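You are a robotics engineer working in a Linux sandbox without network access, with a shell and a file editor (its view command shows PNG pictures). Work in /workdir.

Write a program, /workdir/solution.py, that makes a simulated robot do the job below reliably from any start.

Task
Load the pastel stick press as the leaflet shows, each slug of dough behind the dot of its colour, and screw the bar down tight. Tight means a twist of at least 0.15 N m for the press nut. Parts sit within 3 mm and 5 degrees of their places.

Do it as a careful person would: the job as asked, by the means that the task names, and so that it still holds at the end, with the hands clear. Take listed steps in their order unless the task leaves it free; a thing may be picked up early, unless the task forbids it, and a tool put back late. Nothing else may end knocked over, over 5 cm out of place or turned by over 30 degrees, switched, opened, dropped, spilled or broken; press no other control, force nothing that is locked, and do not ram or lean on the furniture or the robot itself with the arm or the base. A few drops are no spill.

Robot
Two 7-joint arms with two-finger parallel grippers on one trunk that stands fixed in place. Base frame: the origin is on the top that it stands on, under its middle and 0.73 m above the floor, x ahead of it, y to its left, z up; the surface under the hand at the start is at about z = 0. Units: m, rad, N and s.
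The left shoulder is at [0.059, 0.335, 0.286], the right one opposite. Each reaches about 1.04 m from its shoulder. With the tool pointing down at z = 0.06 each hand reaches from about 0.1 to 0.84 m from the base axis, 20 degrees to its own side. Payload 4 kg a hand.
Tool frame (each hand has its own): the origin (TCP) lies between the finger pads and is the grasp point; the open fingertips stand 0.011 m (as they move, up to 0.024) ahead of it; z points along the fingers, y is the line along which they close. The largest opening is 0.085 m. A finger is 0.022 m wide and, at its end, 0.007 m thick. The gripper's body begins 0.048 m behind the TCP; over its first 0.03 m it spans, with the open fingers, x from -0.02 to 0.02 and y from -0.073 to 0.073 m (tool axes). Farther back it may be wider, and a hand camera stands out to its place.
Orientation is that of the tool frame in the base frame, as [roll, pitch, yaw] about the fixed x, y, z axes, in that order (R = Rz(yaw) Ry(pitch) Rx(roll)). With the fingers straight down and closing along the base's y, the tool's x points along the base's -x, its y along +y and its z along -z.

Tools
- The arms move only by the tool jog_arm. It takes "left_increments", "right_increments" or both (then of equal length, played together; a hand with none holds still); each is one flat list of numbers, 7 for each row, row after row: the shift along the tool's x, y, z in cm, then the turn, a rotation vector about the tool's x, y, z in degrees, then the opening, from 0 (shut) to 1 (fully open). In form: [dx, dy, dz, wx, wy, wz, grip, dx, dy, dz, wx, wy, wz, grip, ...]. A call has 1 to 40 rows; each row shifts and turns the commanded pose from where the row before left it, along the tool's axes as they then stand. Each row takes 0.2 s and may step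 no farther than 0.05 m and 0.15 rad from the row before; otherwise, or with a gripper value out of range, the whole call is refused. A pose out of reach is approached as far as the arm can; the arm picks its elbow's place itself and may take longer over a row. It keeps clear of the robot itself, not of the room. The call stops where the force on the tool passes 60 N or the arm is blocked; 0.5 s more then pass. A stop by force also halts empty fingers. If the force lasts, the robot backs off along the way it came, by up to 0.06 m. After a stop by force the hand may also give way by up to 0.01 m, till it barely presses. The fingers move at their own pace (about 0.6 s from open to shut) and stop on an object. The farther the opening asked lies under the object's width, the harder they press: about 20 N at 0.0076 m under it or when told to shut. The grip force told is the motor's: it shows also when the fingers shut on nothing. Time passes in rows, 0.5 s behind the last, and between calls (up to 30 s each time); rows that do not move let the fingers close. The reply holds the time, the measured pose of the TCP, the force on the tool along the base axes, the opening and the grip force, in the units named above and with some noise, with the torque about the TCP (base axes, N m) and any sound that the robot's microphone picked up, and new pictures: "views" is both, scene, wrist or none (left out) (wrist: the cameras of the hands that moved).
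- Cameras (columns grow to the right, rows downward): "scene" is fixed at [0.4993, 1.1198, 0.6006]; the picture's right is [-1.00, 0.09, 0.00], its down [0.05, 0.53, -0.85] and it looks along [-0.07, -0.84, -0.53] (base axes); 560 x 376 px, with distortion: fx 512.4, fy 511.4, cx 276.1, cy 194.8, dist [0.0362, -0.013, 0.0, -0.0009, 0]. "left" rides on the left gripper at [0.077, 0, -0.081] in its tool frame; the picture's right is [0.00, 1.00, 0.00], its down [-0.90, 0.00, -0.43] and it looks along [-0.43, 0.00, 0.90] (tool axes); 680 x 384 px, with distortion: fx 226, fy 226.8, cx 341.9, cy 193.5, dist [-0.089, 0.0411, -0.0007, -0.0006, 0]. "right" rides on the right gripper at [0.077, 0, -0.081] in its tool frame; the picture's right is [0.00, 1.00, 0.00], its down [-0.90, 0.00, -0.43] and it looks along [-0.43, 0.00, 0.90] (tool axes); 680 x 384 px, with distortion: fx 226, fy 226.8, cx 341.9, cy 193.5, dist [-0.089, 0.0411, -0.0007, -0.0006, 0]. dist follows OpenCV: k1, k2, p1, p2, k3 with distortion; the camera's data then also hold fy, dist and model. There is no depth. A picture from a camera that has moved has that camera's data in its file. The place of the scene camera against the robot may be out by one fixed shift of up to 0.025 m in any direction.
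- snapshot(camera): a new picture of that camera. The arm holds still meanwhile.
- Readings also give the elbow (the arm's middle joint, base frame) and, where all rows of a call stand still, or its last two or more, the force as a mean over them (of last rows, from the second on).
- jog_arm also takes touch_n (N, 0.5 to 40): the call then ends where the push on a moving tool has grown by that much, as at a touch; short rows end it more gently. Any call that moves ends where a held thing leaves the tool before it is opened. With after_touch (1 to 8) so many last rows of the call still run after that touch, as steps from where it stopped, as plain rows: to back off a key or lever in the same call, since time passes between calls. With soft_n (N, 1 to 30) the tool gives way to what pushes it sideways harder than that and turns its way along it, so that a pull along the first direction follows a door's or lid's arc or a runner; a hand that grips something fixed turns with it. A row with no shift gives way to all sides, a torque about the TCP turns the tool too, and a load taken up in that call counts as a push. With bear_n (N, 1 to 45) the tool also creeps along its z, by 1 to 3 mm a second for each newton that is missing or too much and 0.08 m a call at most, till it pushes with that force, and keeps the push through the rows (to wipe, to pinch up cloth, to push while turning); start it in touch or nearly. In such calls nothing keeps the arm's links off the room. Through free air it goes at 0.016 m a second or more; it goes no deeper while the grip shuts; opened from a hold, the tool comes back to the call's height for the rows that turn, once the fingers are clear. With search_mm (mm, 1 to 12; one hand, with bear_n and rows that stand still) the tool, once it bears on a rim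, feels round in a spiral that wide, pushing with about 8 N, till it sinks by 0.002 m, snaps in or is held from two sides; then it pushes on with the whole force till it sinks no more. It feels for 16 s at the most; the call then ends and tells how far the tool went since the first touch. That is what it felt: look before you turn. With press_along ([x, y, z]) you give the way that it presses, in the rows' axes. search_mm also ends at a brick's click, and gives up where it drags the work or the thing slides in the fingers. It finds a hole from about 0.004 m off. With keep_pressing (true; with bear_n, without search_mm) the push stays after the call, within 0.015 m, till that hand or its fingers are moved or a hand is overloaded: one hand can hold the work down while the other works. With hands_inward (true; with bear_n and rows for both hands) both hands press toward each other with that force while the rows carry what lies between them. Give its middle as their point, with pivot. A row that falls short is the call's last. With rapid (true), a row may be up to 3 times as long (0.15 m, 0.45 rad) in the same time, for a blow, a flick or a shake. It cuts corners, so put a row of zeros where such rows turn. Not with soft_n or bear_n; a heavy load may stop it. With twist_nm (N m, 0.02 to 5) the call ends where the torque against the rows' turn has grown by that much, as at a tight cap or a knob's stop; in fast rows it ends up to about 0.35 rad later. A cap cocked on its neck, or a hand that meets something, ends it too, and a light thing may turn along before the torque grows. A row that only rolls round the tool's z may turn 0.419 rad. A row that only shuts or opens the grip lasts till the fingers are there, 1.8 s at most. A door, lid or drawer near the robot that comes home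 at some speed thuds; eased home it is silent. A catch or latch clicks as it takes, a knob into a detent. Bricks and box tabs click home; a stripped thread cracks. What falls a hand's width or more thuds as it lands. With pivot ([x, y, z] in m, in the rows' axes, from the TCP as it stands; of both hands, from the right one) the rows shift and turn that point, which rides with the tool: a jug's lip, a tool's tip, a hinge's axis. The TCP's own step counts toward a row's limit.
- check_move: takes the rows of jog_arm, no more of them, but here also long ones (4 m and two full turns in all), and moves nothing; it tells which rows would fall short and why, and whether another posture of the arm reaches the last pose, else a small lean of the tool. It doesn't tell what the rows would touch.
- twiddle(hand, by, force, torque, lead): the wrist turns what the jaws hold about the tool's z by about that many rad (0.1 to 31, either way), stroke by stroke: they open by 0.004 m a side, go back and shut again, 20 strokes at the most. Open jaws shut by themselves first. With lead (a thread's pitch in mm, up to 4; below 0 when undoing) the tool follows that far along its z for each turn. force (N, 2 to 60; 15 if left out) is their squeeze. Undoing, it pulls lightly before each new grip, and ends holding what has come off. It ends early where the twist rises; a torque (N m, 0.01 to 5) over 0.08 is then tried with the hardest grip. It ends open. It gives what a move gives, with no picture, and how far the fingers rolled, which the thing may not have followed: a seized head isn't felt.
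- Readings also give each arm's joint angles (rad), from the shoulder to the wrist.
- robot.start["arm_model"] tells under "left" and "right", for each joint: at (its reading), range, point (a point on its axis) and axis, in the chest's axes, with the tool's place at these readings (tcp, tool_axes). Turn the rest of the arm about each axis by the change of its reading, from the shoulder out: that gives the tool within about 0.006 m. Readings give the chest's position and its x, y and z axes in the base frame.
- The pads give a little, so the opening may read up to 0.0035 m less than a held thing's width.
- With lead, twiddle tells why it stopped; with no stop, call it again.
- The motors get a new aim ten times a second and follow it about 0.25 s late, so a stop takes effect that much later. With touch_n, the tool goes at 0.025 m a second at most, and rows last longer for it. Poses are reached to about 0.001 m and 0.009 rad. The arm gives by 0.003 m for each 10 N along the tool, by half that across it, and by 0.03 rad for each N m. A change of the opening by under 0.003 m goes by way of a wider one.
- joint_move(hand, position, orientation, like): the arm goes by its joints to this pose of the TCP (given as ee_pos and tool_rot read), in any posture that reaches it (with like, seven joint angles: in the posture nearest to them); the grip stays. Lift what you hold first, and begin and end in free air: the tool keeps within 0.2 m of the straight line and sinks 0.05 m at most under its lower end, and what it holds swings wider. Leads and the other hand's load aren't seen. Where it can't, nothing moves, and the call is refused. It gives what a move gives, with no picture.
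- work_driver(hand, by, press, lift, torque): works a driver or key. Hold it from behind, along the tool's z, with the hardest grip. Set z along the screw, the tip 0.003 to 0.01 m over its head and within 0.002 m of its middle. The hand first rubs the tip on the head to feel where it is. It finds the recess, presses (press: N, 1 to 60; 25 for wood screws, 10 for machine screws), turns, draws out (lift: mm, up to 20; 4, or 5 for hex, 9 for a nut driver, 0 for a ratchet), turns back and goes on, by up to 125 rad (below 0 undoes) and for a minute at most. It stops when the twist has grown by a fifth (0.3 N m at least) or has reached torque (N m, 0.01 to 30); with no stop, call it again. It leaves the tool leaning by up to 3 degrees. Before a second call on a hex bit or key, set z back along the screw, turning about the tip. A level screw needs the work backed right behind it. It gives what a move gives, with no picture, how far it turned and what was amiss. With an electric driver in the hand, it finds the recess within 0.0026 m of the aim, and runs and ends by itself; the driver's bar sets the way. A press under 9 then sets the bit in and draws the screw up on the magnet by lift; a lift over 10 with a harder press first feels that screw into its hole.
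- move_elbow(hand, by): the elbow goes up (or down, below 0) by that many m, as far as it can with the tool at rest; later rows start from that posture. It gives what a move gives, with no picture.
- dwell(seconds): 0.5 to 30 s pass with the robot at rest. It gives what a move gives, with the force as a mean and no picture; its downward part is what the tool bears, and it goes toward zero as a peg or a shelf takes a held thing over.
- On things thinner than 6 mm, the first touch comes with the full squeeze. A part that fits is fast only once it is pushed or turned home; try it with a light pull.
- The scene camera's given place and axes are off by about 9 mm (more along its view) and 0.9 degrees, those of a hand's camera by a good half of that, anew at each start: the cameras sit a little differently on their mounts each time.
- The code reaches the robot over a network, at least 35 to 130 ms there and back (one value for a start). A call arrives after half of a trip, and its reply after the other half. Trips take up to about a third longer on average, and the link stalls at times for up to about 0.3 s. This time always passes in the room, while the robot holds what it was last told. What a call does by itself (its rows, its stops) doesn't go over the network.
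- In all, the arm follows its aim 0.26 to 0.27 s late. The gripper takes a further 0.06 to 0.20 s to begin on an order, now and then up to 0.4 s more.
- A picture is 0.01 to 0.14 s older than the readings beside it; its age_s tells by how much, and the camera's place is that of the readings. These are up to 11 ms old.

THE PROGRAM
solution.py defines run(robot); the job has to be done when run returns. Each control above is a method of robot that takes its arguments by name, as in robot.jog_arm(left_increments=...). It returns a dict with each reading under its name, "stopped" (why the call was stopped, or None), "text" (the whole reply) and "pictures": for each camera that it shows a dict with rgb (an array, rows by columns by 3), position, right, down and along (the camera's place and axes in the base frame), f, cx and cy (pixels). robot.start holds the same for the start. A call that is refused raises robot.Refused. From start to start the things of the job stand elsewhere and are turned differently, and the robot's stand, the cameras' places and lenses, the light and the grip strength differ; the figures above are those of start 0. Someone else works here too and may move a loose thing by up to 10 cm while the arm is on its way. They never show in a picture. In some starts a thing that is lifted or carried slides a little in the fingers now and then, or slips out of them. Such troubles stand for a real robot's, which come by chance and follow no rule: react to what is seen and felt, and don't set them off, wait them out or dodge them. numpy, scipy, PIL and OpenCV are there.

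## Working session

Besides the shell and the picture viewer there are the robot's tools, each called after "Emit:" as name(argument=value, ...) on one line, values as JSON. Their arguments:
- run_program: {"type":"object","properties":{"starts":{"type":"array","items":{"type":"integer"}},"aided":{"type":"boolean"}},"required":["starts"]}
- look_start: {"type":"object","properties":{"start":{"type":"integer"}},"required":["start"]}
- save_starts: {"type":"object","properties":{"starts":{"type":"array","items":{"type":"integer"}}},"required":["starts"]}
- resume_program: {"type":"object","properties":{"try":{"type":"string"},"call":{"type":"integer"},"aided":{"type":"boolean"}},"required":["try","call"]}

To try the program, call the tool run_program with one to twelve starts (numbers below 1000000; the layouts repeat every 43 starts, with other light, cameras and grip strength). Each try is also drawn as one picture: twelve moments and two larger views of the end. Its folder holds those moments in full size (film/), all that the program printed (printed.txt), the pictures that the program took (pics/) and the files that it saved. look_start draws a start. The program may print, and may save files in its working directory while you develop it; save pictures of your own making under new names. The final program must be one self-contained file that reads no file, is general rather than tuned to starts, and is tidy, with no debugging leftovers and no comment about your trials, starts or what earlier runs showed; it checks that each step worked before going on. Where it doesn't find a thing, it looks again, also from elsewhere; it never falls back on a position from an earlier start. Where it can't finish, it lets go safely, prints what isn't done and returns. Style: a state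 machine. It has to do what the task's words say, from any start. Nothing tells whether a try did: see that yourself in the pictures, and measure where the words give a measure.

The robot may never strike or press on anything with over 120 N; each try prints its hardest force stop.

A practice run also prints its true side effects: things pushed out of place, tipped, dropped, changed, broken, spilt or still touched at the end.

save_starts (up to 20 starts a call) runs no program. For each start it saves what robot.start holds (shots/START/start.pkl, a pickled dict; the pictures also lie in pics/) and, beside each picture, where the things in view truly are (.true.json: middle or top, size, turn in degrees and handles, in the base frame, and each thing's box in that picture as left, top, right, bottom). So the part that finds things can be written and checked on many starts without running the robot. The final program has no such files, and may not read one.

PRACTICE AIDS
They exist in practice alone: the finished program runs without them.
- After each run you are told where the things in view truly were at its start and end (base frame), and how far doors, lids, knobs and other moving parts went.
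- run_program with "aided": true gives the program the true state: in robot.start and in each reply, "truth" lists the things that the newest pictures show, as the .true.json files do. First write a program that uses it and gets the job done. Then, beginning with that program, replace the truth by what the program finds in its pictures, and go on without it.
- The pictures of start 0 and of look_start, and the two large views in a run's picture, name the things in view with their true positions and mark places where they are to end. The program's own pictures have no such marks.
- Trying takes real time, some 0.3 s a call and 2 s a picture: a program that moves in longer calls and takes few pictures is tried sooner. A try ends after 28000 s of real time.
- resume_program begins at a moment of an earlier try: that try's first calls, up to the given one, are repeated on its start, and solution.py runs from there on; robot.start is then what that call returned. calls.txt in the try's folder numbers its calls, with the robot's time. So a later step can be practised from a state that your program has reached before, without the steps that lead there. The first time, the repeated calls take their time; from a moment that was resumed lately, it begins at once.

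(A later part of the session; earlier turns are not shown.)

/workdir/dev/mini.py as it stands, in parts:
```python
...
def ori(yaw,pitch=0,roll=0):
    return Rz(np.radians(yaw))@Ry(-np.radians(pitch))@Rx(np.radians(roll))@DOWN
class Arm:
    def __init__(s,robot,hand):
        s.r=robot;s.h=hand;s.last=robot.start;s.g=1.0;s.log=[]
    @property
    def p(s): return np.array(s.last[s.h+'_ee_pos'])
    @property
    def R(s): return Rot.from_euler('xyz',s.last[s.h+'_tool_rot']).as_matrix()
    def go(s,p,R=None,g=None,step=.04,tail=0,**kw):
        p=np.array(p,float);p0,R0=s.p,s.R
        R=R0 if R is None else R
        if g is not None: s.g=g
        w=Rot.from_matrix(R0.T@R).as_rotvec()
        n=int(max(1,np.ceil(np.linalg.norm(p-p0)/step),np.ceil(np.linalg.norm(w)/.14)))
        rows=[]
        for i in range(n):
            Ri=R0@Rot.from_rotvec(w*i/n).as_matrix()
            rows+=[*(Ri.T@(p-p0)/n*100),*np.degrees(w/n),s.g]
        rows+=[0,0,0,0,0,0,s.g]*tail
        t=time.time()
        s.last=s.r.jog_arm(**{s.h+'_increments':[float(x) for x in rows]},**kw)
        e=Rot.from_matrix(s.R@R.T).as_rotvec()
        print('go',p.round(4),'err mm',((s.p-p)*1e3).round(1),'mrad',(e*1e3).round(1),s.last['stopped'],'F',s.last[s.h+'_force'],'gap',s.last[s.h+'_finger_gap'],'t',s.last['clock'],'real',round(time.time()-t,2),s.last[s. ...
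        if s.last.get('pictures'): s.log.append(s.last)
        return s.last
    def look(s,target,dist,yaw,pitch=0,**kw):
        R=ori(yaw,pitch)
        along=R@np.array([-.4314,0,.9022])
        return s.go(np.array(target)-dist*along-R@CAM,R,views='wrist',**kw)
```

```bash
cd /workdir; ls runs runs/004_start0 runs/004_start0/pics; cut -c1-260 runs/004_start0/printed.txt | grep -v '^right_\|^chest'; head -c 600 runs/004_start0/calls.txt
```

```text
runs:
004_start0

runs/004_start0:
calls.txt
film
film.png
log.pkl
pics
printed.txt
solution.py

runs/004_start0/pics:
000_left.json
000_left.png
000_right.json
000_right.png
000_scene.json
000_scene.png
003_left.json
003_left.png
005_left.json
005_left.png
006_left.json
006_left.png
007_left.json
007_left.png
008_left.json
008_left.png
011_left.json
011_left.png
012_left.json
012_left.png
016_left.json
016_left.png
020_left.json
020_left.png
021_left.json
021_left.png
022_left.json
022_left.png
027_left.json
027_left.png
032_left.json
032_left.png
033_left.json
033_left.png
033_scene.json
033_scene.png
['Refused', 'start']
go [ 0.3  -0.1   0.38] err mm [-0.5 -2.6 -0.1] mrad [ 1.2 -2.  -2. ] None F [-0.2, -0.1, 0.5] gap 0.0855 t 1.8 real 0.78 [0.784, 0.037, 0.03, 1.588, -0.002, 1.515, 2.388]
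go [ 0.3  -0.33  0.38] err mm [-1.   2.3  1. ] mrad [2. 2. 1.] None F [-0.1, -0.4, 0.3] gap 0.0855 t 3.7 real 0.77 [0.571, -0.218, 0.429, 1.792, 0.087, 1.546, 2.99]
go [0.4754 0.2246 0.2466] err mm [-1.5 -0.3 -1.4] mrad [ 3.5 -0.4  4.1] None F [0.1, 0.5, -0.3] gap 0.0854 t 6.2 real 1.82 [-0.173, 0.124, -0.049, 2.229, -1.079, 0.6, -1.368]
clock: 6.2
left_ee_pos: [0.4739, 0.2243, 0.2452]
left_tool_rot: [3.138, 0.696, 2.358]
left_force: [0.1, 0.5, -0.3]
left_ft_torque: [0.02, 0.01, 0.0]
left_finger_gap: 0.0854
left_finger_force: 0.0
left_joint angles: [-0.173, 0.124, -0.049, 2.229, -1.079, 0.6, -1.368]
left_elbow: [0.1074, 0.3435, 0.7028]
left joints allow a turn about the tool's z of: [6.283, -1.745]
go [0.6494 0.2062 0.2463] err mm [ 0.8 -1.6 -0.3] mrad [-4.3 -0.1 -1.3] None F [0.1, 0.2, 0.5] gap 0.0854 t 7.9 real 1.37 [0.037, 0.478, 0.063, 1.627, -0.733, 0.721, -1.855]
go [0.6254 0.2302 0.1743] err mm [0.7 2.3 2.2] mrad [-4.6 -2.7 -0.1] None F [-0.2, -0.9, 0.1] gap 0.0854 t 9.1 real 1.41 [-0.101, 0.538, -0.045, 1.801, -0.899, 0.56, -1.566]
go [0.5009 0.0577 0.2463] err mm [-2.  -0.8 -3. ] mrad [ 2.7 -1.5 -3.1] None F [-0.3, -1.3, -0.9] gap 0.0854 t 10.9 real 1.43 [0.515, 0.243, 0.094, 2.007, -0.637, 0.379, -2.248]
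go [0.4769 0.0817 0.1743] err mm [0.5 0.6 1.5] mrad [ 1.5 -0.3 -4.3] None F [0.0, 0.2, -0.7] gap 0.0854 t 12.4 real 1.3 [0.113, 0.349, -0.349, 2.187, -1.077, 0.11, -1.714]
go [0.42 0.37 0.25] err mm [-1.  -1.6  3.8] mrad [3.2 2.4 3.8] None F [-0.1, 0.4, -0.3] gap 0.0854 t 15.1 real 1.49 [0.232, 0.188, 0.407, 1.843, -0.079, 1.129, -2.157]
go [0.391  0.403  0.1716] err mm [-0.4  0.2 -0.1] mrad [1.7 4.  3.8] None F [-0.6, 0.5, -0.1] gap 0.0854 t 16.3 real 1.2 [0.124, 0.265, 0.422, 2.063, -0.14, 0.845, -1.981]
go [0.422 0.372 0.09 ] err mm [ 1.  -1.6 -0.9] mrad [ 0.7  0.7 -4. ] None F [0.2, -0.2, -0.1] gap 0.0256 t 18.0 real 1.38 [0.143, 0.485, 0.344, 2.087, -0.271, 0.616, -1.969]
go [0.422 0.372 0.2  ] err mm [-1.8  3.6  0.4] mrad [-0.  -2.8 -0. ] None F [0.5, 0.9, 0.1] gap 0.0256 t 19.2 real 0.68 [0.225, 0.267, 0.438, 1.944, -0.134, 0.962, -2.079]
go [0.5  0.27 0.2 ] err mm [ 0.4 -2.6 -1.1] mrad [ 2.8  5.7 -2. ] None F [0.3, 0.4, -0.9] gap 0.0256 t 20.6 real 0.63 [0.382, 0.44, 0.347, 1.679, -0.162, 1.059, -2.34]
go [0.5  0.27 0.12] err mm [-0.1 -1.6  0.1] mrad [-4.2 -1.4  2. ] None F [0.4, -1.0, -0.6] gap 0.0256 t 21.6 real 1.1 [0.356, 0.553, 0.319, 1.792, -0.223, 0.836, -2.285]
go [0.5  0.27 0.2 ] err mm [ 1.9  2.6 -1.3] mrad [-1.3 -8.6 -0. ] None F [0.8, -0.2, 0.2] gap 0.0256 t 22.6 real 0.5 [0.379, 0.436, 0.36, 1.688, -0.173, 1.045, -2.318]
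go [0.409 0.621 0.2  ] err mm [ 0.1 -2.2  1.9] mrad [ 0.   2.8 -0. ] None F [0.2, -0.1, 0.0] gap 0.0256 t 26.0 real 1.48 [-0.382, 0.459, 0.457, 1.658, -0.223, 1.077, -1.452]
go [0.409 0.621 0.1  ] err mm [ 0.9  0.5 -1. ] mrad [0. 0. 0.] None F [-0.1, -0.5, -0.9] gap 0.0517 t 28.0 real 1.98 [-0.428, 0.616, 0.403, 1.785, -0.319, 0.806, -1.368]
go [0.409 0.621 0.045] err mm [-0.7 -0.8 -0.1] mrad [0. 0. 0.] None F [0.1, 0.6, 0.0] gap 0.0517 t 29.8 real 1.42 [-0.459, 0.712, 0.358, 1.833, -0.379, 0.665, -1.318]
go [0.409 0.621 0.045] err mm [-0.3  1.2 -0.1] mrad [0. 0. 0.] None F [-0.2, 0.4, 0.5] gap 0.0217 t 31.9 real 1.7 [-0.463, 0.714, 0.358, 1.826, -0.379, 0.67, -1.316]
clock: 31.9
left_ee_pos: [0.4087, 0.6222, 0.0449]
left_tool_rot: [3.142, 0.0, 2.356]
left_force: [-0.2, 0.4, 0.5]
left_mean force: [0.1, -0.31, -0.16]
left_ft_torque: [-0.03, 0.02, 0.02]
left_finger_gap: 0.0217
left_finger_force: 11.8
left_joint angles: [-0.463, 0.714, 0.358, 1.826, -0.379, 0.67, -1.316]
left_elbow: [0.3059, 0.4579, 0.6017]
left joints allow a turn about the tool's z of: [5.76, -2.443]
go [0.409 0.621 0.045] err mm [-0.1  0.4 -0.2] mrad [0. 0. 0.] None F [-1.2, 0.4, -0.7] gap 0.0511 t 33.5 real 0.89 [-0.461, 0.714, 0.358, 1.827, -0.379, 0.67, -1.316]
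go [0.409 0.621 0.15 ] err mm [1.3 0.1 4. ] mrad [ 1.4 -1.4  0. ] None F [0.2, -0.3, 0.5] gap 0.0511 t 34.7 real 0.45 [-0.387, 0.531, 0.456, 1.724, -0.278, 0.949, -1.403]
go [0.343 0.446 0.15 ] err mm [ 0.   0.1 -2. ] mrad [ 1.4 -1.4 -0. ] None F [0.3, -0.2, 1.0] gap 0.0511 t 36.3 real 0.77 [0.005, 0.246, 0.476, 2.203, -0.168, 0.724, -1.772]
go [0.343 0.446 0.06 ] err mm [-1.9 -2.1 -0.1] mrad [-2.3  5.1  0. ] None F [0.3, -0.8, -0.1] gap 0.0511 t 37.5 real 1.08 [-0.154, 0.473, 0.307, 2.309, -0.354, 0.405, -1.6]
go [0.343 0.446 0.2  ] err mm [-0.7  2.4  1.8] mrad [ 0.4 -2.  -0.6] None F [-0.3, 0.1, -0.3] gap 0.0511 t 39.3 real 0.87 [0.236, 0.147, 0.724, 2.112, -0.124, 0.922, -2.583]
go [0.25 0.33 0.2 ] err mm [ 4.8  1.8 -0.5] mrad [  5.    1.5 -31.2] None F [-0.6, 0.6, -0.2] gap 0.0511 t 43.2 real 1.97 [1.037, 1.079, 2.395, 2.382, -0.644, 1.669, -3.065]
go [0.193 0.33  0.1  ] err mm [61.5  2.  99.6] mrad [  2.1   5.6 -33.2] None F [-1.3, -0.1, 0.2] gap 0.0511 t 44.0 real 1.75 [1.035, 1.075, 2.391, 2.382, -0.642, 1.667, -3.065]
clock: 44.0
left_ee_pos: [0.2545, 0.332, 0.1996]
left_tool_rot: [3.136, 0.002, -1.604]
left_force: [-1.3, -0.1, 0.2]
left_ft_torque: [0.0, 0.0, -0.01]
left_finger_gap: 0.0511
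left_finger_force: 0.0
left_joint angles: [1.035, 1.075, 2.391, 2.382, -0.642, 1.667, -3.065]
left_elbow: [0.2612, 0.0186, 0.4815]
left hand out of reach, approached as far as the arm can: row 1 (row 1: the arm would meet the robot's body; short by 0.04 m and 0.017 rad)
left joints allow a turn about the tool's z of: [0.0, 0.0]
go [0.193 0.33  0.04 ] err mm [ 61.5   2.  159.6] mrad [  2.1   5.6 -33.2] None F [-1.0, 0.4, -0.1] gap 0.0511 t 44.8 real 1.38 [1.035, 1.075, 2.391, 2.382, -0.642, 1.667, -3.065]
clock: 44.8
left_ee_pos: [0.2545, 0.332, 0.1996]
left_tool_rot: [3.136, 0.002, -1.604]
left_force: [-1.0, 0.4, -0.1]
left_ft_torque: [-0.01, 0.0, 0.04]
left_finger_gap: 0.0511
left_finger_force: 0.1
left_joint angles: [1.035, 1.075, 2.391, 2.382, -0.642, 1.667, -3.065]
left_elbow: [0.2612, 0.0186, 0.4815]
left hand out of reach, approached as far as the arm can: row 1 (row 1: the arm would meet the robot's body; short by 0.034 m and 0.0 rad)
left joints allow a turn about the tool's z of: [0.0, 0.0]
[{'name': 'press base', 'centre': [0.422, 0.372, 0.067], 'size': [0.26, 0.09, 0.134], 'yaw': -136.0, 'tilt': 0, 'foot_top_z': [0.0, 0.134]}, {'name': 'mould tube', 'centre': [0.685, 0.513, 0.034], 'size': [0.023, 0.023, 0.06], 'yaw': -135.0, 'tilt': 0, 'foot_t
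{'stopped': <class 'NoneType'>, 'text': <class 'str'>, 'clock': <class 'float'>, 'left_ee_pos': <class 'list'>, 'left_tool_rot': <class 'list'>, 'left_force': <class 'list'>, 'left_ft_torque': <class 'list'>, 'left_finger_gap': <class 'float'>, 'left_finger_fo
1 1.8 s jog_arm
2 3.7 s jog_arm
3 6.2 s jog_arm
4 7.9 s jog_arm
5 9.1 s jog_arm
6 10.9 s jog_arm
7 12.4 s jog_arm
8 15.1 s jog_arm
9 16.3 s jog_arm
10 18.0 s jog_arm
11 19.2 s jog_arm
12 20.6 s jog_arm
13 21.6 s jog_arm
14 22.6 s jog_arm
15 26.0 s jog_arm
16 28.0 s jog_arm
17 29.8 s jog_arm
18 31.9 s jog_arm
19 33.5 s jog_arm
20 34.7 s jog_arm
21 36.3 s jog_arm
22 37.5 s jog_arm
23 39.3 s jog_arm
24 43.2 s jog_arm
25 44.0 s jog_arm
26 44.8 s jog_arm
```

```bash
cd /workdir; cat > dev/mont.py <<'E'
import sys,cv2,numpy as np
# mont.py out cols scale rot files...
out,cols,sc,rot=sys.argv[1],int(sys.argv[2]),float(sys.argv[3]),int(sys.argv[4])
ims=[]
for f in sys.argv[5:]:
    crop=None
    if ':' in f: f,c=f.split(':');crop=list(map(int,c.split(',')))
    im=cv2.imread(f)
    if crop: im=im[crop[1]:crop[3],crop[0]:crop[2]]
    if rot: im=im[::-1,::-1]
    im=cv2.resize(im,None,fx=sc,fy=sc,interpolation=cv2.INTER_CUBIC if sc>1 else cv2.INTER_AREA)
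    cv2.putText(im,f.split('/')[-1][:-4],(2,12),0,.4,(0,255,255),1)
    ims.append(im)
h=max(i.shape[0] for i in ims);w=max(i.shape[1] for i in ims)
ims=[cv2.copyMakeBorder(i,0,h-i.shape[0],0,w-i.shape[1],0) for i in ims]
while len(ims)%cols: ims.append(ims[0]*0)
cv2.imwrite(out,np.vstack([np.hstack(ims[i:i+cols]) for i in range(0,len(ims),cols)]))
E
P=runs/004_start0/pics; python3 dev/mont.py tmp/a.png 2 1.7 1 $P/00{5,7,6,8}_left.png:80,0,600,340;  python3 dev/mont.py tmp/b.png 2 1.3 0 $P/0{11,12,16,20,22,27}_left.png
```

```text
(no output)
```

View /workdir/tmp/a.png

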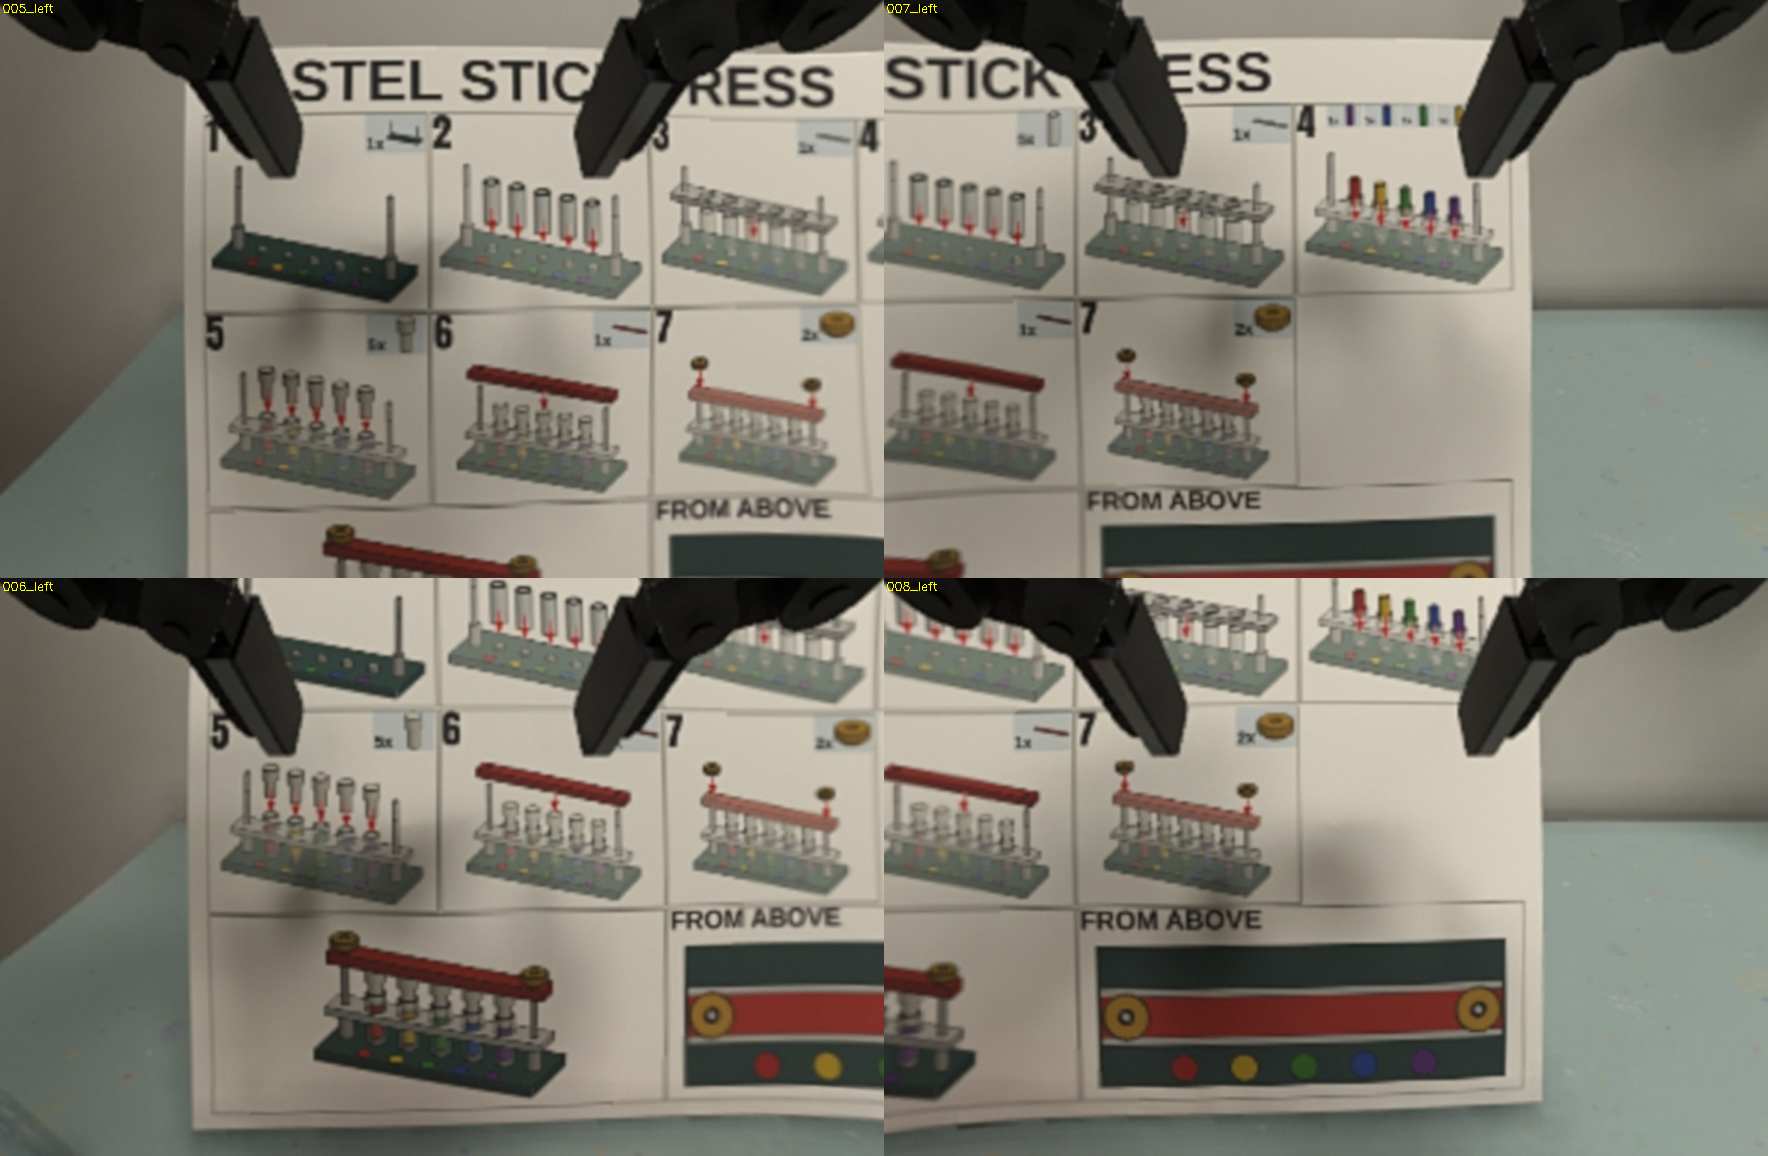

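View /workdir/tmp/b.png

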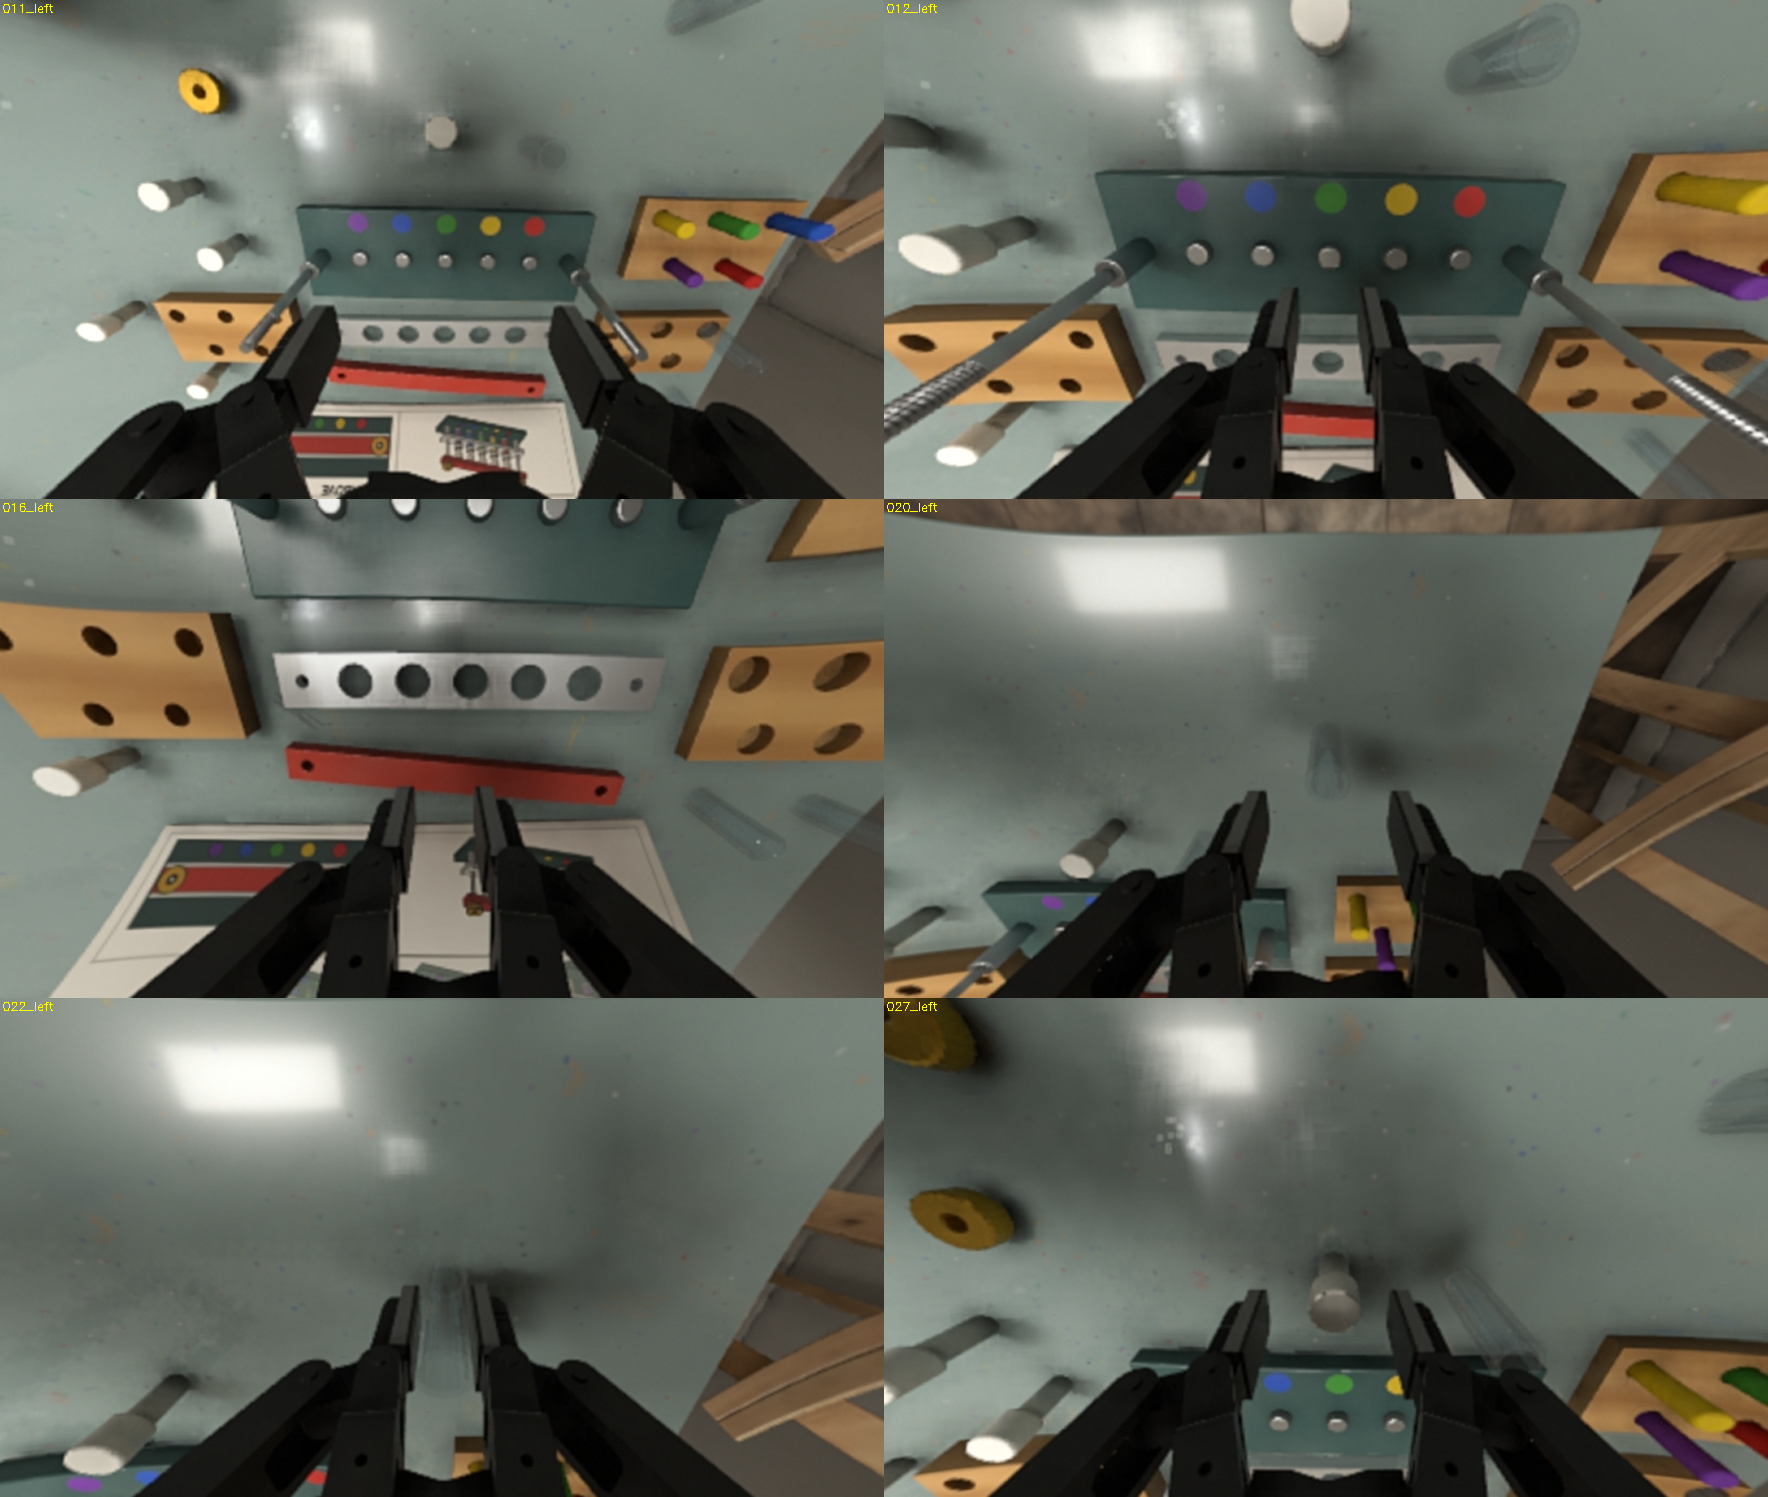

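```bash
cd /workdir
python3 - <<'E'
s=open('dev/mini.py').read()
s=s.replace("s.g=1.0;s.log=[]","s.g=1.0;s.log=[];s.cp=s.p;s.cR=s.R").replace("p0,R0=s.p,s.R","p0,R0=s.cp,s.cR").replace("        t=time.time()\n","        t=time.time();s.cp,s.cR=p,R\n")
s=s.replace("print('go'","P('go'").replace("class Arm","LOG=open('log.txt','w')\ndef P(*a): print(*a,file=LOG,flush=True)\nclass Arm").replace(",'real',round(time.time()-t,2),s.last[s.h+'_joint angles']","")
open('dev/mini.py','w').write(s)
E
cat dev/mini.py > solution.py; cat >> solution.py <<'E'
def run(robot):
    a=Arm(robot,'left');b=Arm(robot,'right')
    b.go([.3,-.1,.38]);b.go([.3,-.33,.38])
    c=np.array([.422,.372,0])
    a.go([.42,.37,.25],ori(-45))
    a.go(a.cp);a.go(a.cp);a.go(a.cp,tail=5)
    a.go([.42,.45,.25]);a.go(a.cp);a.go(a.cp,tail=5)
    a.go([.42,.45,.18],tail=3);a.go(a.cp)
    for i in range(4): a.go(a.cp+[.0004,0,0])
    for i in range(4): a.go(a.cp+[-.0004,0,0])
    for i in range(3): a.go(a.cp+[0,.0004,0])
    for i in range(3): a.go(a.cp+[0,-.0004,0])
    for i in range(3): a.go(a.cp+[0,0,-.005],step=.002)
    for i in range(3): a.go(a.cp+[0,0,-.005],touch_n=3)
    P('near tube')
    a.go([.409,.621,.18]);a.go([.409,.621,.1]);a.go([.409,.621,.07]);a.go(a.cp)
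    for i in range(3): a.go(a.cp+[.0004,0,0])
    for i in range(3): a.go(a.cp+[0,-.0004,0])
    for i in range(3): a.go(a.cp+[0,0,-.005],touch_n=3)
    a.go([.409,.621,.2])
    r=robot.check_move(left_increments=[20,0,0,0,0,0,1,0,0,0,0,0,170,1,-100,0,0,0,0,0,1]);P({k:v for k,v in r.items()})
    r=robot.check_move(left_increments=[2,0,0,0,0,0,1]);P({k:v for k,v in r.items()})
    for yaw,pitch,d in [(-45,0,.3),(-45,-25,.28),(-45,20,.32),(-100,0,.3),(-135,-15,.3),(-180,0,.3),(-225,-15,.28),(-225,0,.22),(-225,-20,.2),(-225,0,.32),(-135,0,.33),(-45,0,.3),(-45,0,.2),(-45,-25,.17),(-45,25,.2),(-45,0,.17)]:
        a.look(c,d,yaw,pitch,tail=2,g=1 if d>.25 else .4)
        P(a.last['left_joint angles'])
    pickle.dump(a.log,open('log.pkl','wb'))
E
```

```text
(no output)
```

Emit:
run_program(starts=[0], aided=true)

```text
start 0: the program ran to its end; ended at 83 s after 63 calls; force stops 0; side effects: none; picture: runs/005_start0/film.png
truly, at the start (base frame, m): press base middle [0.422, 0.372, 0.067], turned -136.0 degrees; mould tube middle [0.685, 0.513, 0.034], turned -135.0 degrees; pastel dough slug middle [0.619, 0.556, 0.024], turned -136.0 degrees; rammer middle [0.338, 0.074, 0.022], turned -54.0 degrees; mould tube middle [0.404, 0.488, 0.03], turned 78.0 degrees; pastel dough slug middle [0.531, 0.535, 0.024], turned -136.0 degrees; rammer middle [0.275, 0.24, 0.022], turned 114.0 degrees; mould tube middle [0.409, 0.621, 0.03], turned -60.0 degrees; pastel dough slug middle [0.568, 0.571, 0.024], turned -136.0 degrees; rammer middle [0.219, 0.26, 0.022], turned -26.0 degrees; mould tube middle [0.697, 0.375, 0.03], turned -26.0 degrees; pastel dough slug middle [0.606, 0.607, 0.024], turned -136.0 degrees; rammer middle [0.232,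 0.086, 0.022], turned 25.0 degrees; mould tube middle [0.767, 0.438, 0.03], turned 122.0 degrees; pastel dough slug middle [0.582, 0.52, 0.024], turned -136.0 degrees; rammer middle [0.343, 0.446, 0.022], turned -26.0 degrees
truly, at the end (base frame, m): press base middle [0.422, 0.372, 0.067], turned -136.0 degrees; mould tube middle [0.685, 0.513, 0.034], turned -135.0 degrees; pastel dough slug middle [0.619, 0.556, 0.024], turned -136.0 degrees; rammer middle [0.338, 0.074, 0.022], turned -54.0 degrees; mould tube middle [0.404, 0.488, 0.03], turned 78.0 degrees; pastel dough slug middle [0.531, 0.535, 0.024], turned -136.0 degrees; rammer middle [0.275, 0.24, 0.022], turned 114.0 degrees; mould tube middle [0.409, 0.621, 0.03], turned -60.0 degrees; pastel dough slug middle [0.568, 0.571, 0.024], turned -136.0 degrees; rammer middle [0.219, 0.26, 0.022], turned -26.0 degrees; mould tube middle [0.697, 0.375, 0.03], turned -26.0 degrees; pastel dough slug middle [0.606, 0.607, 0.024], turned -136.0 degrees; rammer middle [0.232, 0.086, 0.022], turned 25.0 degrees; mould tube middle [0.767, 0.438, 0.03], turned 122.0 degrees; pastel dough slug middle [0.582, 0.52, 0.024], turned -136.0 degrees; rammer middle [0.343, 0.446, 0.022], turned -26.0 degrees
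```

```bash
cd /workdir; cat $(ls -d runs/* | tail -1)/log.txt | sed 's/None F.*gap//'
```

```text
go [ 0.3  -0.1   0.38] err mm [ 0.  -2.5  0. ] mrad [ 1.2 -2.  -2. ]  0.0855 t 1.8
go [ 0.3  -0.33  0.38] err mm [-0.9  0.3  1. ] mrad [0. 0. 0.]  0.0855 t 4.3
go [0.42 0.37 0.25] err mm [-1.1 -0.9 -1. ] mrad [ 1.   3.2 -1.2]  0.0854 t 6.2
go [0.42 0.37 0.25] err mm [-1.  -0.7 -0.6] mrad [0.3 2.5 1.8]  0.0854 t 6.9
go [0.42 0.37 0.25] err mm [-1.  -0.7 -0.6] mrad [-1.1  1.1  1.8]  0.0854 t 7.7
go [0.42 0.37 0.25] err mm [-1.  -0.7 -0.6] mrad [0.3 2.5 1.8]  0.0854 t 9.5
go [0.42 0.45 0.25] err mm [-0.3  1.   1. ] mrad [-2.5  2.5  1.8]  0.0854 t 10.7
go [0.42 0.45 0.25] err mm [-0.3  0.9  0.8] mrad [0.3 2.5 1.8]  0.0854 t 11.5
go [0.42 0.45 0.25] err mm [-0.3  0.9  0.8] mrad [0.3 2.5 1.8]  0.0854 t 13.3
go [0.42 0.45 0.18] err mm [-0.2  0.   0.9] mrad [-1.1  1.1  1.8]  0.0854 t 14.9
go [0.42 0.45 0.18] err mm [-0.1  0.   1. ] mrad [-1.1  1.1  1.8]  0.0854 t 15.7
go [0.4204 0.45   0.18  ] err mm [0.4 0.6 0.9] mrad [0.3 2.5 1.8]  0.0854 t 16.5
go [0.4208 0.45   0.18  ] err mm [-0.3  0.1  1.1] mrad [-1.1  1.1  1.8]  0.0854 t 17.3
go [0.4212 0.45   0.18  ] err mm [-0.7  1.4  0.1] mrad [0.3 2.5 1.8]  0.0854 t 18.1
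go [0.4216 0.45   0.18  ] err mm [-0.1  1.1  0.1] mrad [0.3 2.5 1.8]  0.0854 t 18.9
go [0.4212 0.45   0.18  ] err mm [0.3 1.2 0. ] mrad [0.3 2.5 1.8]  0.0854 t 19.7
go [0.4208 0.45   0.18  ] err mm [-0.3  0.  -0.1] mrad [-1.1  1.1  1.8]  0.0854 t 20.5
go [0.4204 0.45   0.18  ] err mm [0.1 1.3 0.1] mrad [-1.1  1.1  1.8]  0.0854 t 21.3
go [0.42 0.45 0.18] err mm [0.4 1.2 0. ] mrad [0.3 2.5 1.8]  0.0854 t 22.1
go [0.42   0.4504 0.18  ] err mm [0.4 0.8 0. ] mrad [-1.1  1.1  1.8]  0.0854 t 22.9
go [0.42   0.4508 0.18  ] err mm [0.7 1.3 0. ] mrad [-1.1  1.1  1.8]  0.0854 t 23.7
go [0.42   0.4512 0.18  ] err mm [ 0.7  0.8 -0.1] mrad [0.3 2.5 1.8]  0.0854 t 24.5
go [0.42   0.4508 0.18  ] err mm [ 0.7  1.2 -0.1] mrad [-1.1  1.1  1.8]  0.0854 t 25.3
go [0.42   0.4504 0.18  ] err mm [-0.3  0.8 -0.1] mrad [0.3 2.5 1.8]  0.0854 t 26.1
go [0.42 0.45 0.18] err mm [-0.3  1.3  0. ] mrad [-1.1  1.1  1.8]  0.0854 t 26.9
go [0.42  0.45  0.175] err mm [-0.5  0.2 -1.1] mrad [0.3 2.5 1.8]  0.0854 t 28.1
go [0.42 0.45 0.17] err mm [ 0.   0.2 -1. ] mrad [0.3 2.5 1.8]  0.0854 t 29.3
go [0.42  0.45  0.165] err mm [ 0.2  0.3 -0.6] mrad [0.3 2.5 1.8]  0.0854 t 30.4
go [0.42 0.45 0.16] err mm [-0.6  0.6 -1.2] mrad [0.3 2.5 1.8]  0.0854 t 31.2
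go [0.42  0.45  0.155] err mm [-0.6  0.5 -0.6] mrad [-1.1  1.1  1.8]  0.0854 t 32.0
go [0.42 0.45 0.15] err mm [-0.2  0.8 -1.3] mrad [0.3 2.5 1.8]  0.0854 t 32.8
near tube
go [0.409 0.621 0.18 ] err mm [ 1.7  0.3 -1.2] mrad [0.3 2.5 1.8]  0.0854 t 35.2
go [0.409 0.621 0.1  ] err mm [ 0.9 -0.3  0.2] mrad [-2.5  2.5  1.8]  0.0854 t 36.2
go [0.409 0.621 0.07 ] err mm [-0.2  0.3  1.4] mrad [-1.1  4.   1.8]  0.0854 t 37.0
go [0.409 0.621 0.07 ] err mm [0.5 0.7 1.8] mrad [0.3 2.5 1.8]  0.0854 t 38.6
go [0.4094 0.621  0.07  ] err mm [-0.2  0.7  0.9] mrad [0.3 2.5 1.8]  0.0854 t 39.4
go [0.4098 0.621  0.07  ] err mm [-0.6  0.7  1. ] mrad [0.3 2.5 1.8]  0.0854 t 40.2
go [0.4102 0.621  0.07  ] err mm [0.3 0.7 1. ] mrad [0.3 2.5 1.8]  0.0854 t 41.0
go [0.4102 0.6206 0.07  ] err mm [0.3 1.1 1. ] mrad [0.3 2.5 1.8]  0.0854 t 41.8
go [0.4102 0.6202 0.07  ] err mm [ 0.2  0.3 -0.1] mrad [0.3 2.5 1.8]  0.0854 t 42.6
go [0.4102 0.6198 0.07  ] err mm [ 0.1  0.8 -0.2] mrad [0.3 2.5 1.8]  0.0854 t 43.4
go [0.4102 0.6198 0.065 ] err mm [ 0.2 -0.2  0.3] mrad [0.3 2.5 1.8]  0.0854 t 44.2
go [0.4102 0.6198 0.06  ] err mm [-0.3 -0.1  0.3] mrad [-2.5  2.5  1.8]  0.0854 t 45.0
go [0.4102 0.6198 0.055 ] err mm [0.1 0.1 0.6] mrad [-1.1  1.1  1.8]  0.0854 t 45.8
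go [0.409 0.621 0.2  ] err mm [-0.8  1.4  1. ] mrad [ 1.8 -0.4  1.8]  0.0854 t 47.2
{'stopped': None, 'text': 'left hand would fall short: row 3 (row 3: joint 4 at its end (1 is at the shoulder); short by 0.559 m and 0.0 rad; no clear posture reaches the last pose from here)', 'left hand would fall short': 'row 3 (row 3: joint 4 at its end (1 is at the shoulder); short by 0.559 m and 0.0 rad; no clear posture reaches the last pose from here)', 'truth': [{'name': 'press base', 'centre': [0.422, 0.372, 0.067], 'size': [0.26, 0.09, 0.134], 'yaw': -136.0, 'tilt': 0, 'foot_top_z': [0.0, 0.134]}, {'name': 'mould tube', 'centre': [0.685, 0.513, 0.034], 'size': [0.023, 0.023, 0.06], 'yaw': -135.0, 'tilt': 0, 'foot_top_z': [0.004, 0.064]}, {'name': 'pastel dough slug', 'centre': [0.619, 0.556, 0.024], 'size': [0.015, 0.015, 0.04], 'yaw': -136.0, 'tilt': 0, 'foot_top_z': [0.004, 0.044]}, {'name': 'rammer', 'centre': [0.338, 0.074, 0.022], 'size': [0.022, 0.022, 0.044], 'yaw': -54.0, 'tilt': 0, 'foot_top_z': [0.0, 0.044]}, {'name': 'mould tube', 'centre': [0.404, 0.488, 0.03], 'size': [0.023, 0.023, 0.06], 'yaw': 78.0, 'tilt': 0, 'foot_top_z': [0.0, 0.06]}, {'name': 'pastel dough slug', 'centre': [0.531, 0.535, 0.024], 'size': [0.015, 0.015, 0.04], 'yaw': -136.0, 'tilt': 0, 'foot_top_z': [0.004, 0.044]}, {'name': 'rammer', 'centre': [0.275, 0.24, 0.022], 'size': [0.022, 0.022, 0.044], 'yaw': 114.0, 'tilt': 0, 'foot_top_z': [0.0, 0.044]}, {'name': 'mould tube', 'centre': [0.409, 0.621, 0.03], 'size': [0.023, 0.023, 0.06], 'yaw': -60.0, 'tilt': 0, 'foot_top_z': [0.0, 0.06]}, {'name': 'pastel dough slug', 'centre': [0.568, 0.571, 0.024], 'size': [0.015, 0.015, 0.04], 'yaw': -136.0, 'tilt': 0, 'foot_top_z': [0.004, 0.044]}, {'name': 'rammer', 'centre': [0.219, 0.26, 0.022], 'size': [0.022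, 0.022, 0.044], 'yaw': -26.0, 'tilt': 0, 'foot_top_z': [0.0, 0.044]}, {'name': 'mould tube', 'centre': [0.697, 0.375, 0.03], 'size': [0.023, 0.023, 0.06], 'yaw': -26.0, 'tilt': 0, 'foot_top_z': [0.0, 0.06]}, {'name': 'pastel dough slug', 'centre': [0.606, 0.607, 0.024], 'size': [0.015, 0.015, 0.04], 'yaw': -136.0, 'tilt': 0, 'foot_top_z': [0.004, 0.044]}, {'name': 'rammer', 'centre': [0.232, 0.086, 0.022], 'size': [0.022, 0.022, 0.044], 'yaw': 25.0, 'tilt': 0, 'foot_top_z': [0.0, 0.044]}, {'name': 'mould tube', 'centre': [0.767, 0.438, 0.03], 'size': [0.023, 0.023, 0.06], 'yaw': 122.0, 'tilt': 0, 'foot_top_z': [0.0, 0.06]}, {'name': 'pastel dough slug', 'centre': [0.582, 0.52, 0.024], 'size': [0.015, 0.015, 0.04], 'yaw': -136.0, 'tilt': 0, 'foot_top_z': [0.004, 0.044]}, {'name': 'rammer', 'centre': [0.343, 0.446, 0.022], 'size': [0.022, 0.022, 0.044], 'yaw': -26.0, 'tilt': 0, 'foot_top_z': [0.0, 0.044]}], 'pictures': {}}
{'stopped': None, 'text': 'every row is in reach', 'every row is in reach': '', 'truth': [{'name': 'press base', 'centre': [0.422, 0.372, 0.067], 'size': [0.26, 0.09, 0.134], 'yaw': -136.0, 'tilt': 0, 'foot_top_z': [0.0, 0.134]}, {'name': 'mould tube', 'centre': [0.685, 0.513, 0.034], 'size': [0.023, 0.023, 0.06], 'yaw': -135.0, 'tilt': 0, 'foot_top_z': [0.004, 0.064]}, {'name': 'pastel dough slug', 'centre': [0.619, 0.556, 0.024], 'size': [0.015, 0.015, 0.04], 'yaw': -136.0, 'tilt': 0, 'foot_top_z': [0.004, 0.044]}, {'name': 'rammer', 'centre': [0.338, 0.074, 0.022], 'size': [0.022, 0.022, 0.044], 'yaw': -54.0, 'tilt': 0, 'foot_top_z': [0.0, 0.044]}, {'name': 'mould tube', 'centre': [0.404, 0.488, 0.03], 'size': [0.023, 0.023, 0.06], 'yaw': 78.0, 'tilt': 0, 'foot_top_z': [0.0, 0.06]}, {'name': 'pastel dough slug', 'centre': [0.531, 0.535, 0.024], 'size':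 [0.015, 0.015, 0.04], 'yaw': -136.0, 'tilt': 0, 'foot_top_z': [0.004, 0.044]}, {'name': 'rammer', 'centre': [0.275, 0.24, 0.022], 'size': [0.022, 0.022, 0.044], 'yaw': 114.0, 'tilt': 0, 'foot_top_z': [0.0, 0.044]}, {'name': 'mould tube', 'centre': [0.409, 0.621, 0.03], 'size': [0.023, 0.023, 0.06], 'yaw': -60.0, 'tilt': 0, 'foot_top_z': [0.0, 0.06]}, {'name': 'pastel dough slug', 'centre': [0.568, 0.571, 0.024], 'size': [0.015, 0.015, 0.04], 'yaw': -136.0, 'tilt': 0, 'foot_top_z': [0.004, 0.044]}, {'name': 'rammer', 'centre': [0.219, 0.26, 0.022], 'size': [0.022, 0.022, 0.044], 'yaw': -26.0, 'tilt': 0, 'foot_top_z': [0.0, 0.044]}, {'name': 'mould tube', 'centre': [0.697, 0.375, 0.03], 'size': [0.023, 0.023, 0.06], 'yaw': -26.0, 'tilt': 0, 'foot_top_z': [0.0, 0.06]}, {'name': 'pastel dough slug', 'centre': [0.606, 0.607, 0.024], 'size': [0.015, 0.015, 0.04], 'yaw': -136.0, 'tilt': 0, 'foot_top_z': [0.004, 0.044]}, {'name': 'rammer', 'centre': [0.232, 0.086, 0.022], 'size': [0.022, 0.022, 0.044], 'yaw': 25.0, 'tilt': 0, 'foot_top_z': [0.0, 0.044]}, {'name': 'mould tube', 'centre': [0.767, 0.438, 0.03], 'size': [0.023, 0.023, 0.06], 'yaw': 122.0, 'tilt': 0, 'foot_top_z': [0.0, 0.06]}, {'name': 'pastel dough slug', 'centre': [0.582, 0.52, 0.024], 'size': [0.015, 0.015, 0.04], 'yaw': -136.0, 'tilt': 0, 'foot_top_z': [0.004, 0.044]}, {'name': 'rammer', 'centre': [0.343, 0.446, 0.022], 'size': [0.022, 0.022, 0.044], 'yaw': -26.0, 'tilt': 0, 'foot_top_z': [0.0, 0.044]}], 'pictures': {}}
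go [0.3849 0.4091 0.1897] err mm [-0.  -1.1 -1.1] mrad [0.3 2.5 1.8]  0.0854 t 49.5
[-0.148, 0.216, 0.108, 2.039, -0.03, 0.89, -2.084]
go [0.4452 0.3488 0.174 ] err mm [ 1.3 -0.1 -1.1] mrad [ 0.8  1.6 -1.9]  0.0854 t 51.3
[0.258, 0.579, 0.166, 1.623, 0.187, 1.295, -2.541]
go [0.3312 0.4628 0.1743] err mm [ 1.1 -0.5  0.2] mrad [-1.   1.1  1.3]  0.0854 t 54.0
[-0.991, 0.194, -0.206, 2.222, -0.447, 0.784, -1.241]
go [0.4311 0.4236 0.1897] err mm [0.5 0.1 1.2] mrad [-2.6 -3.2  0.7]  0.0854 t 56.6
[-0.506, 0.335, -0.326, 1.883, 0.127, 0.942, -1.274]
go [0.4231 0.3731 0.1968] err mm [-0.2  0.   1. ] mrad [-1.   1.6 -1.3]  0.0854 t 58.6
[-0.321, 0.187, -0.415, 2.103, 0.412, 0.738, -1.154]
go [0.4744 0.372  0.1897] err mm [ 0.2 -0.4  0.1] mrad [-1.6  0.  -2. ]  0.0854 t 60.8
[-0.576, 0.473, -0.674, 1.77, 0.339, 1.018, -0.223]
go [0.4205 0.3735 0.1771] err mm [-0.1  0.1  0.7] mrad [-1.2 -3.4  3.8]  0.0854 t 63.0
[-1.162, 0.447, -1.11, 2.094, 0.302, 0.688, 0.691]
go [0.4347 0.3593 0.1175] err mm [0.9 0.5 0.7] mrad [ 4.  -1.1 -3.6]  0.0336 t 64.5
[-0.635, 0.565, -0.784, 1.995, 0.557, 0.805, 0.316]
go [0.4041 0.3899 0.0966] err mm [0.9 1.2 0.2] mrad [-2.3  5.2 -1.5]  0.0336 t 66.1
[-1.157, 0.63, -0.956, 2.262, 0.536, 0.374, 0.641]
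go [0.4652 0.3288 0.2077] err mm [ 0.8 -1.1  1.9] mrad [-1.1  1.1  3.4]  0.085 t 67.9
[-0.625, 0.489, -0.906, 1.765, 0.428, 1.1, 0.358]
go [0.4682 0.4182 0.2167] err mm [0.9 0.7 1.2] mrad [-2.5 -2.5 -1.4]  0.085 t 71.3
[-0.581, 0.398, -0.503, 1.721, 0.213, 1.075, -0.775]
go [0.3849 0.4091 0.1897] err mm [0.8 0.  0.6] mrad [ 1.1 -1.1  3.8]  0.085 t 74.8
[-0.398, 0.223, -0.187, 2.028, 0.054, 0.892, -2.178]
go [0.4154 0.3786 0.0994] err mm [0.3 0.2 0.1] mrad [ 1.1 -1.1  3.8]  0.0337 t 76.6
[-0.253, 0.447, -0.148, 2.089, 0.113, 0.611, -2.334]
go [0.446 0.348 0.064] err mm [0.2 0.5 1. ] mrad [-2.  -1.3  2.1]  0.0337 t 78.4
[0.145, 0.756, -0.009, 1.714, 0.297, 1.049, -2.707]
go [0.3863 0.4077 0.0862] err mm [ 0.4 -0.2 -0.5] mrad [ 3.8 -3.3  2.2]  0.0337 t 81.0
[-1.19, 0.597, -0.757, 2.335, -0.106, 0.236, -1.707]
go [0.4246 0.3694 0.0724] err mm [ 0.8  0.1 -0.4] mrad [-2.5 -0.3  3.8]  0.0337 t 82.9
[-0.23, 0.525, -0.159, 2.087, 0.152, 0.539, -2.398]
```

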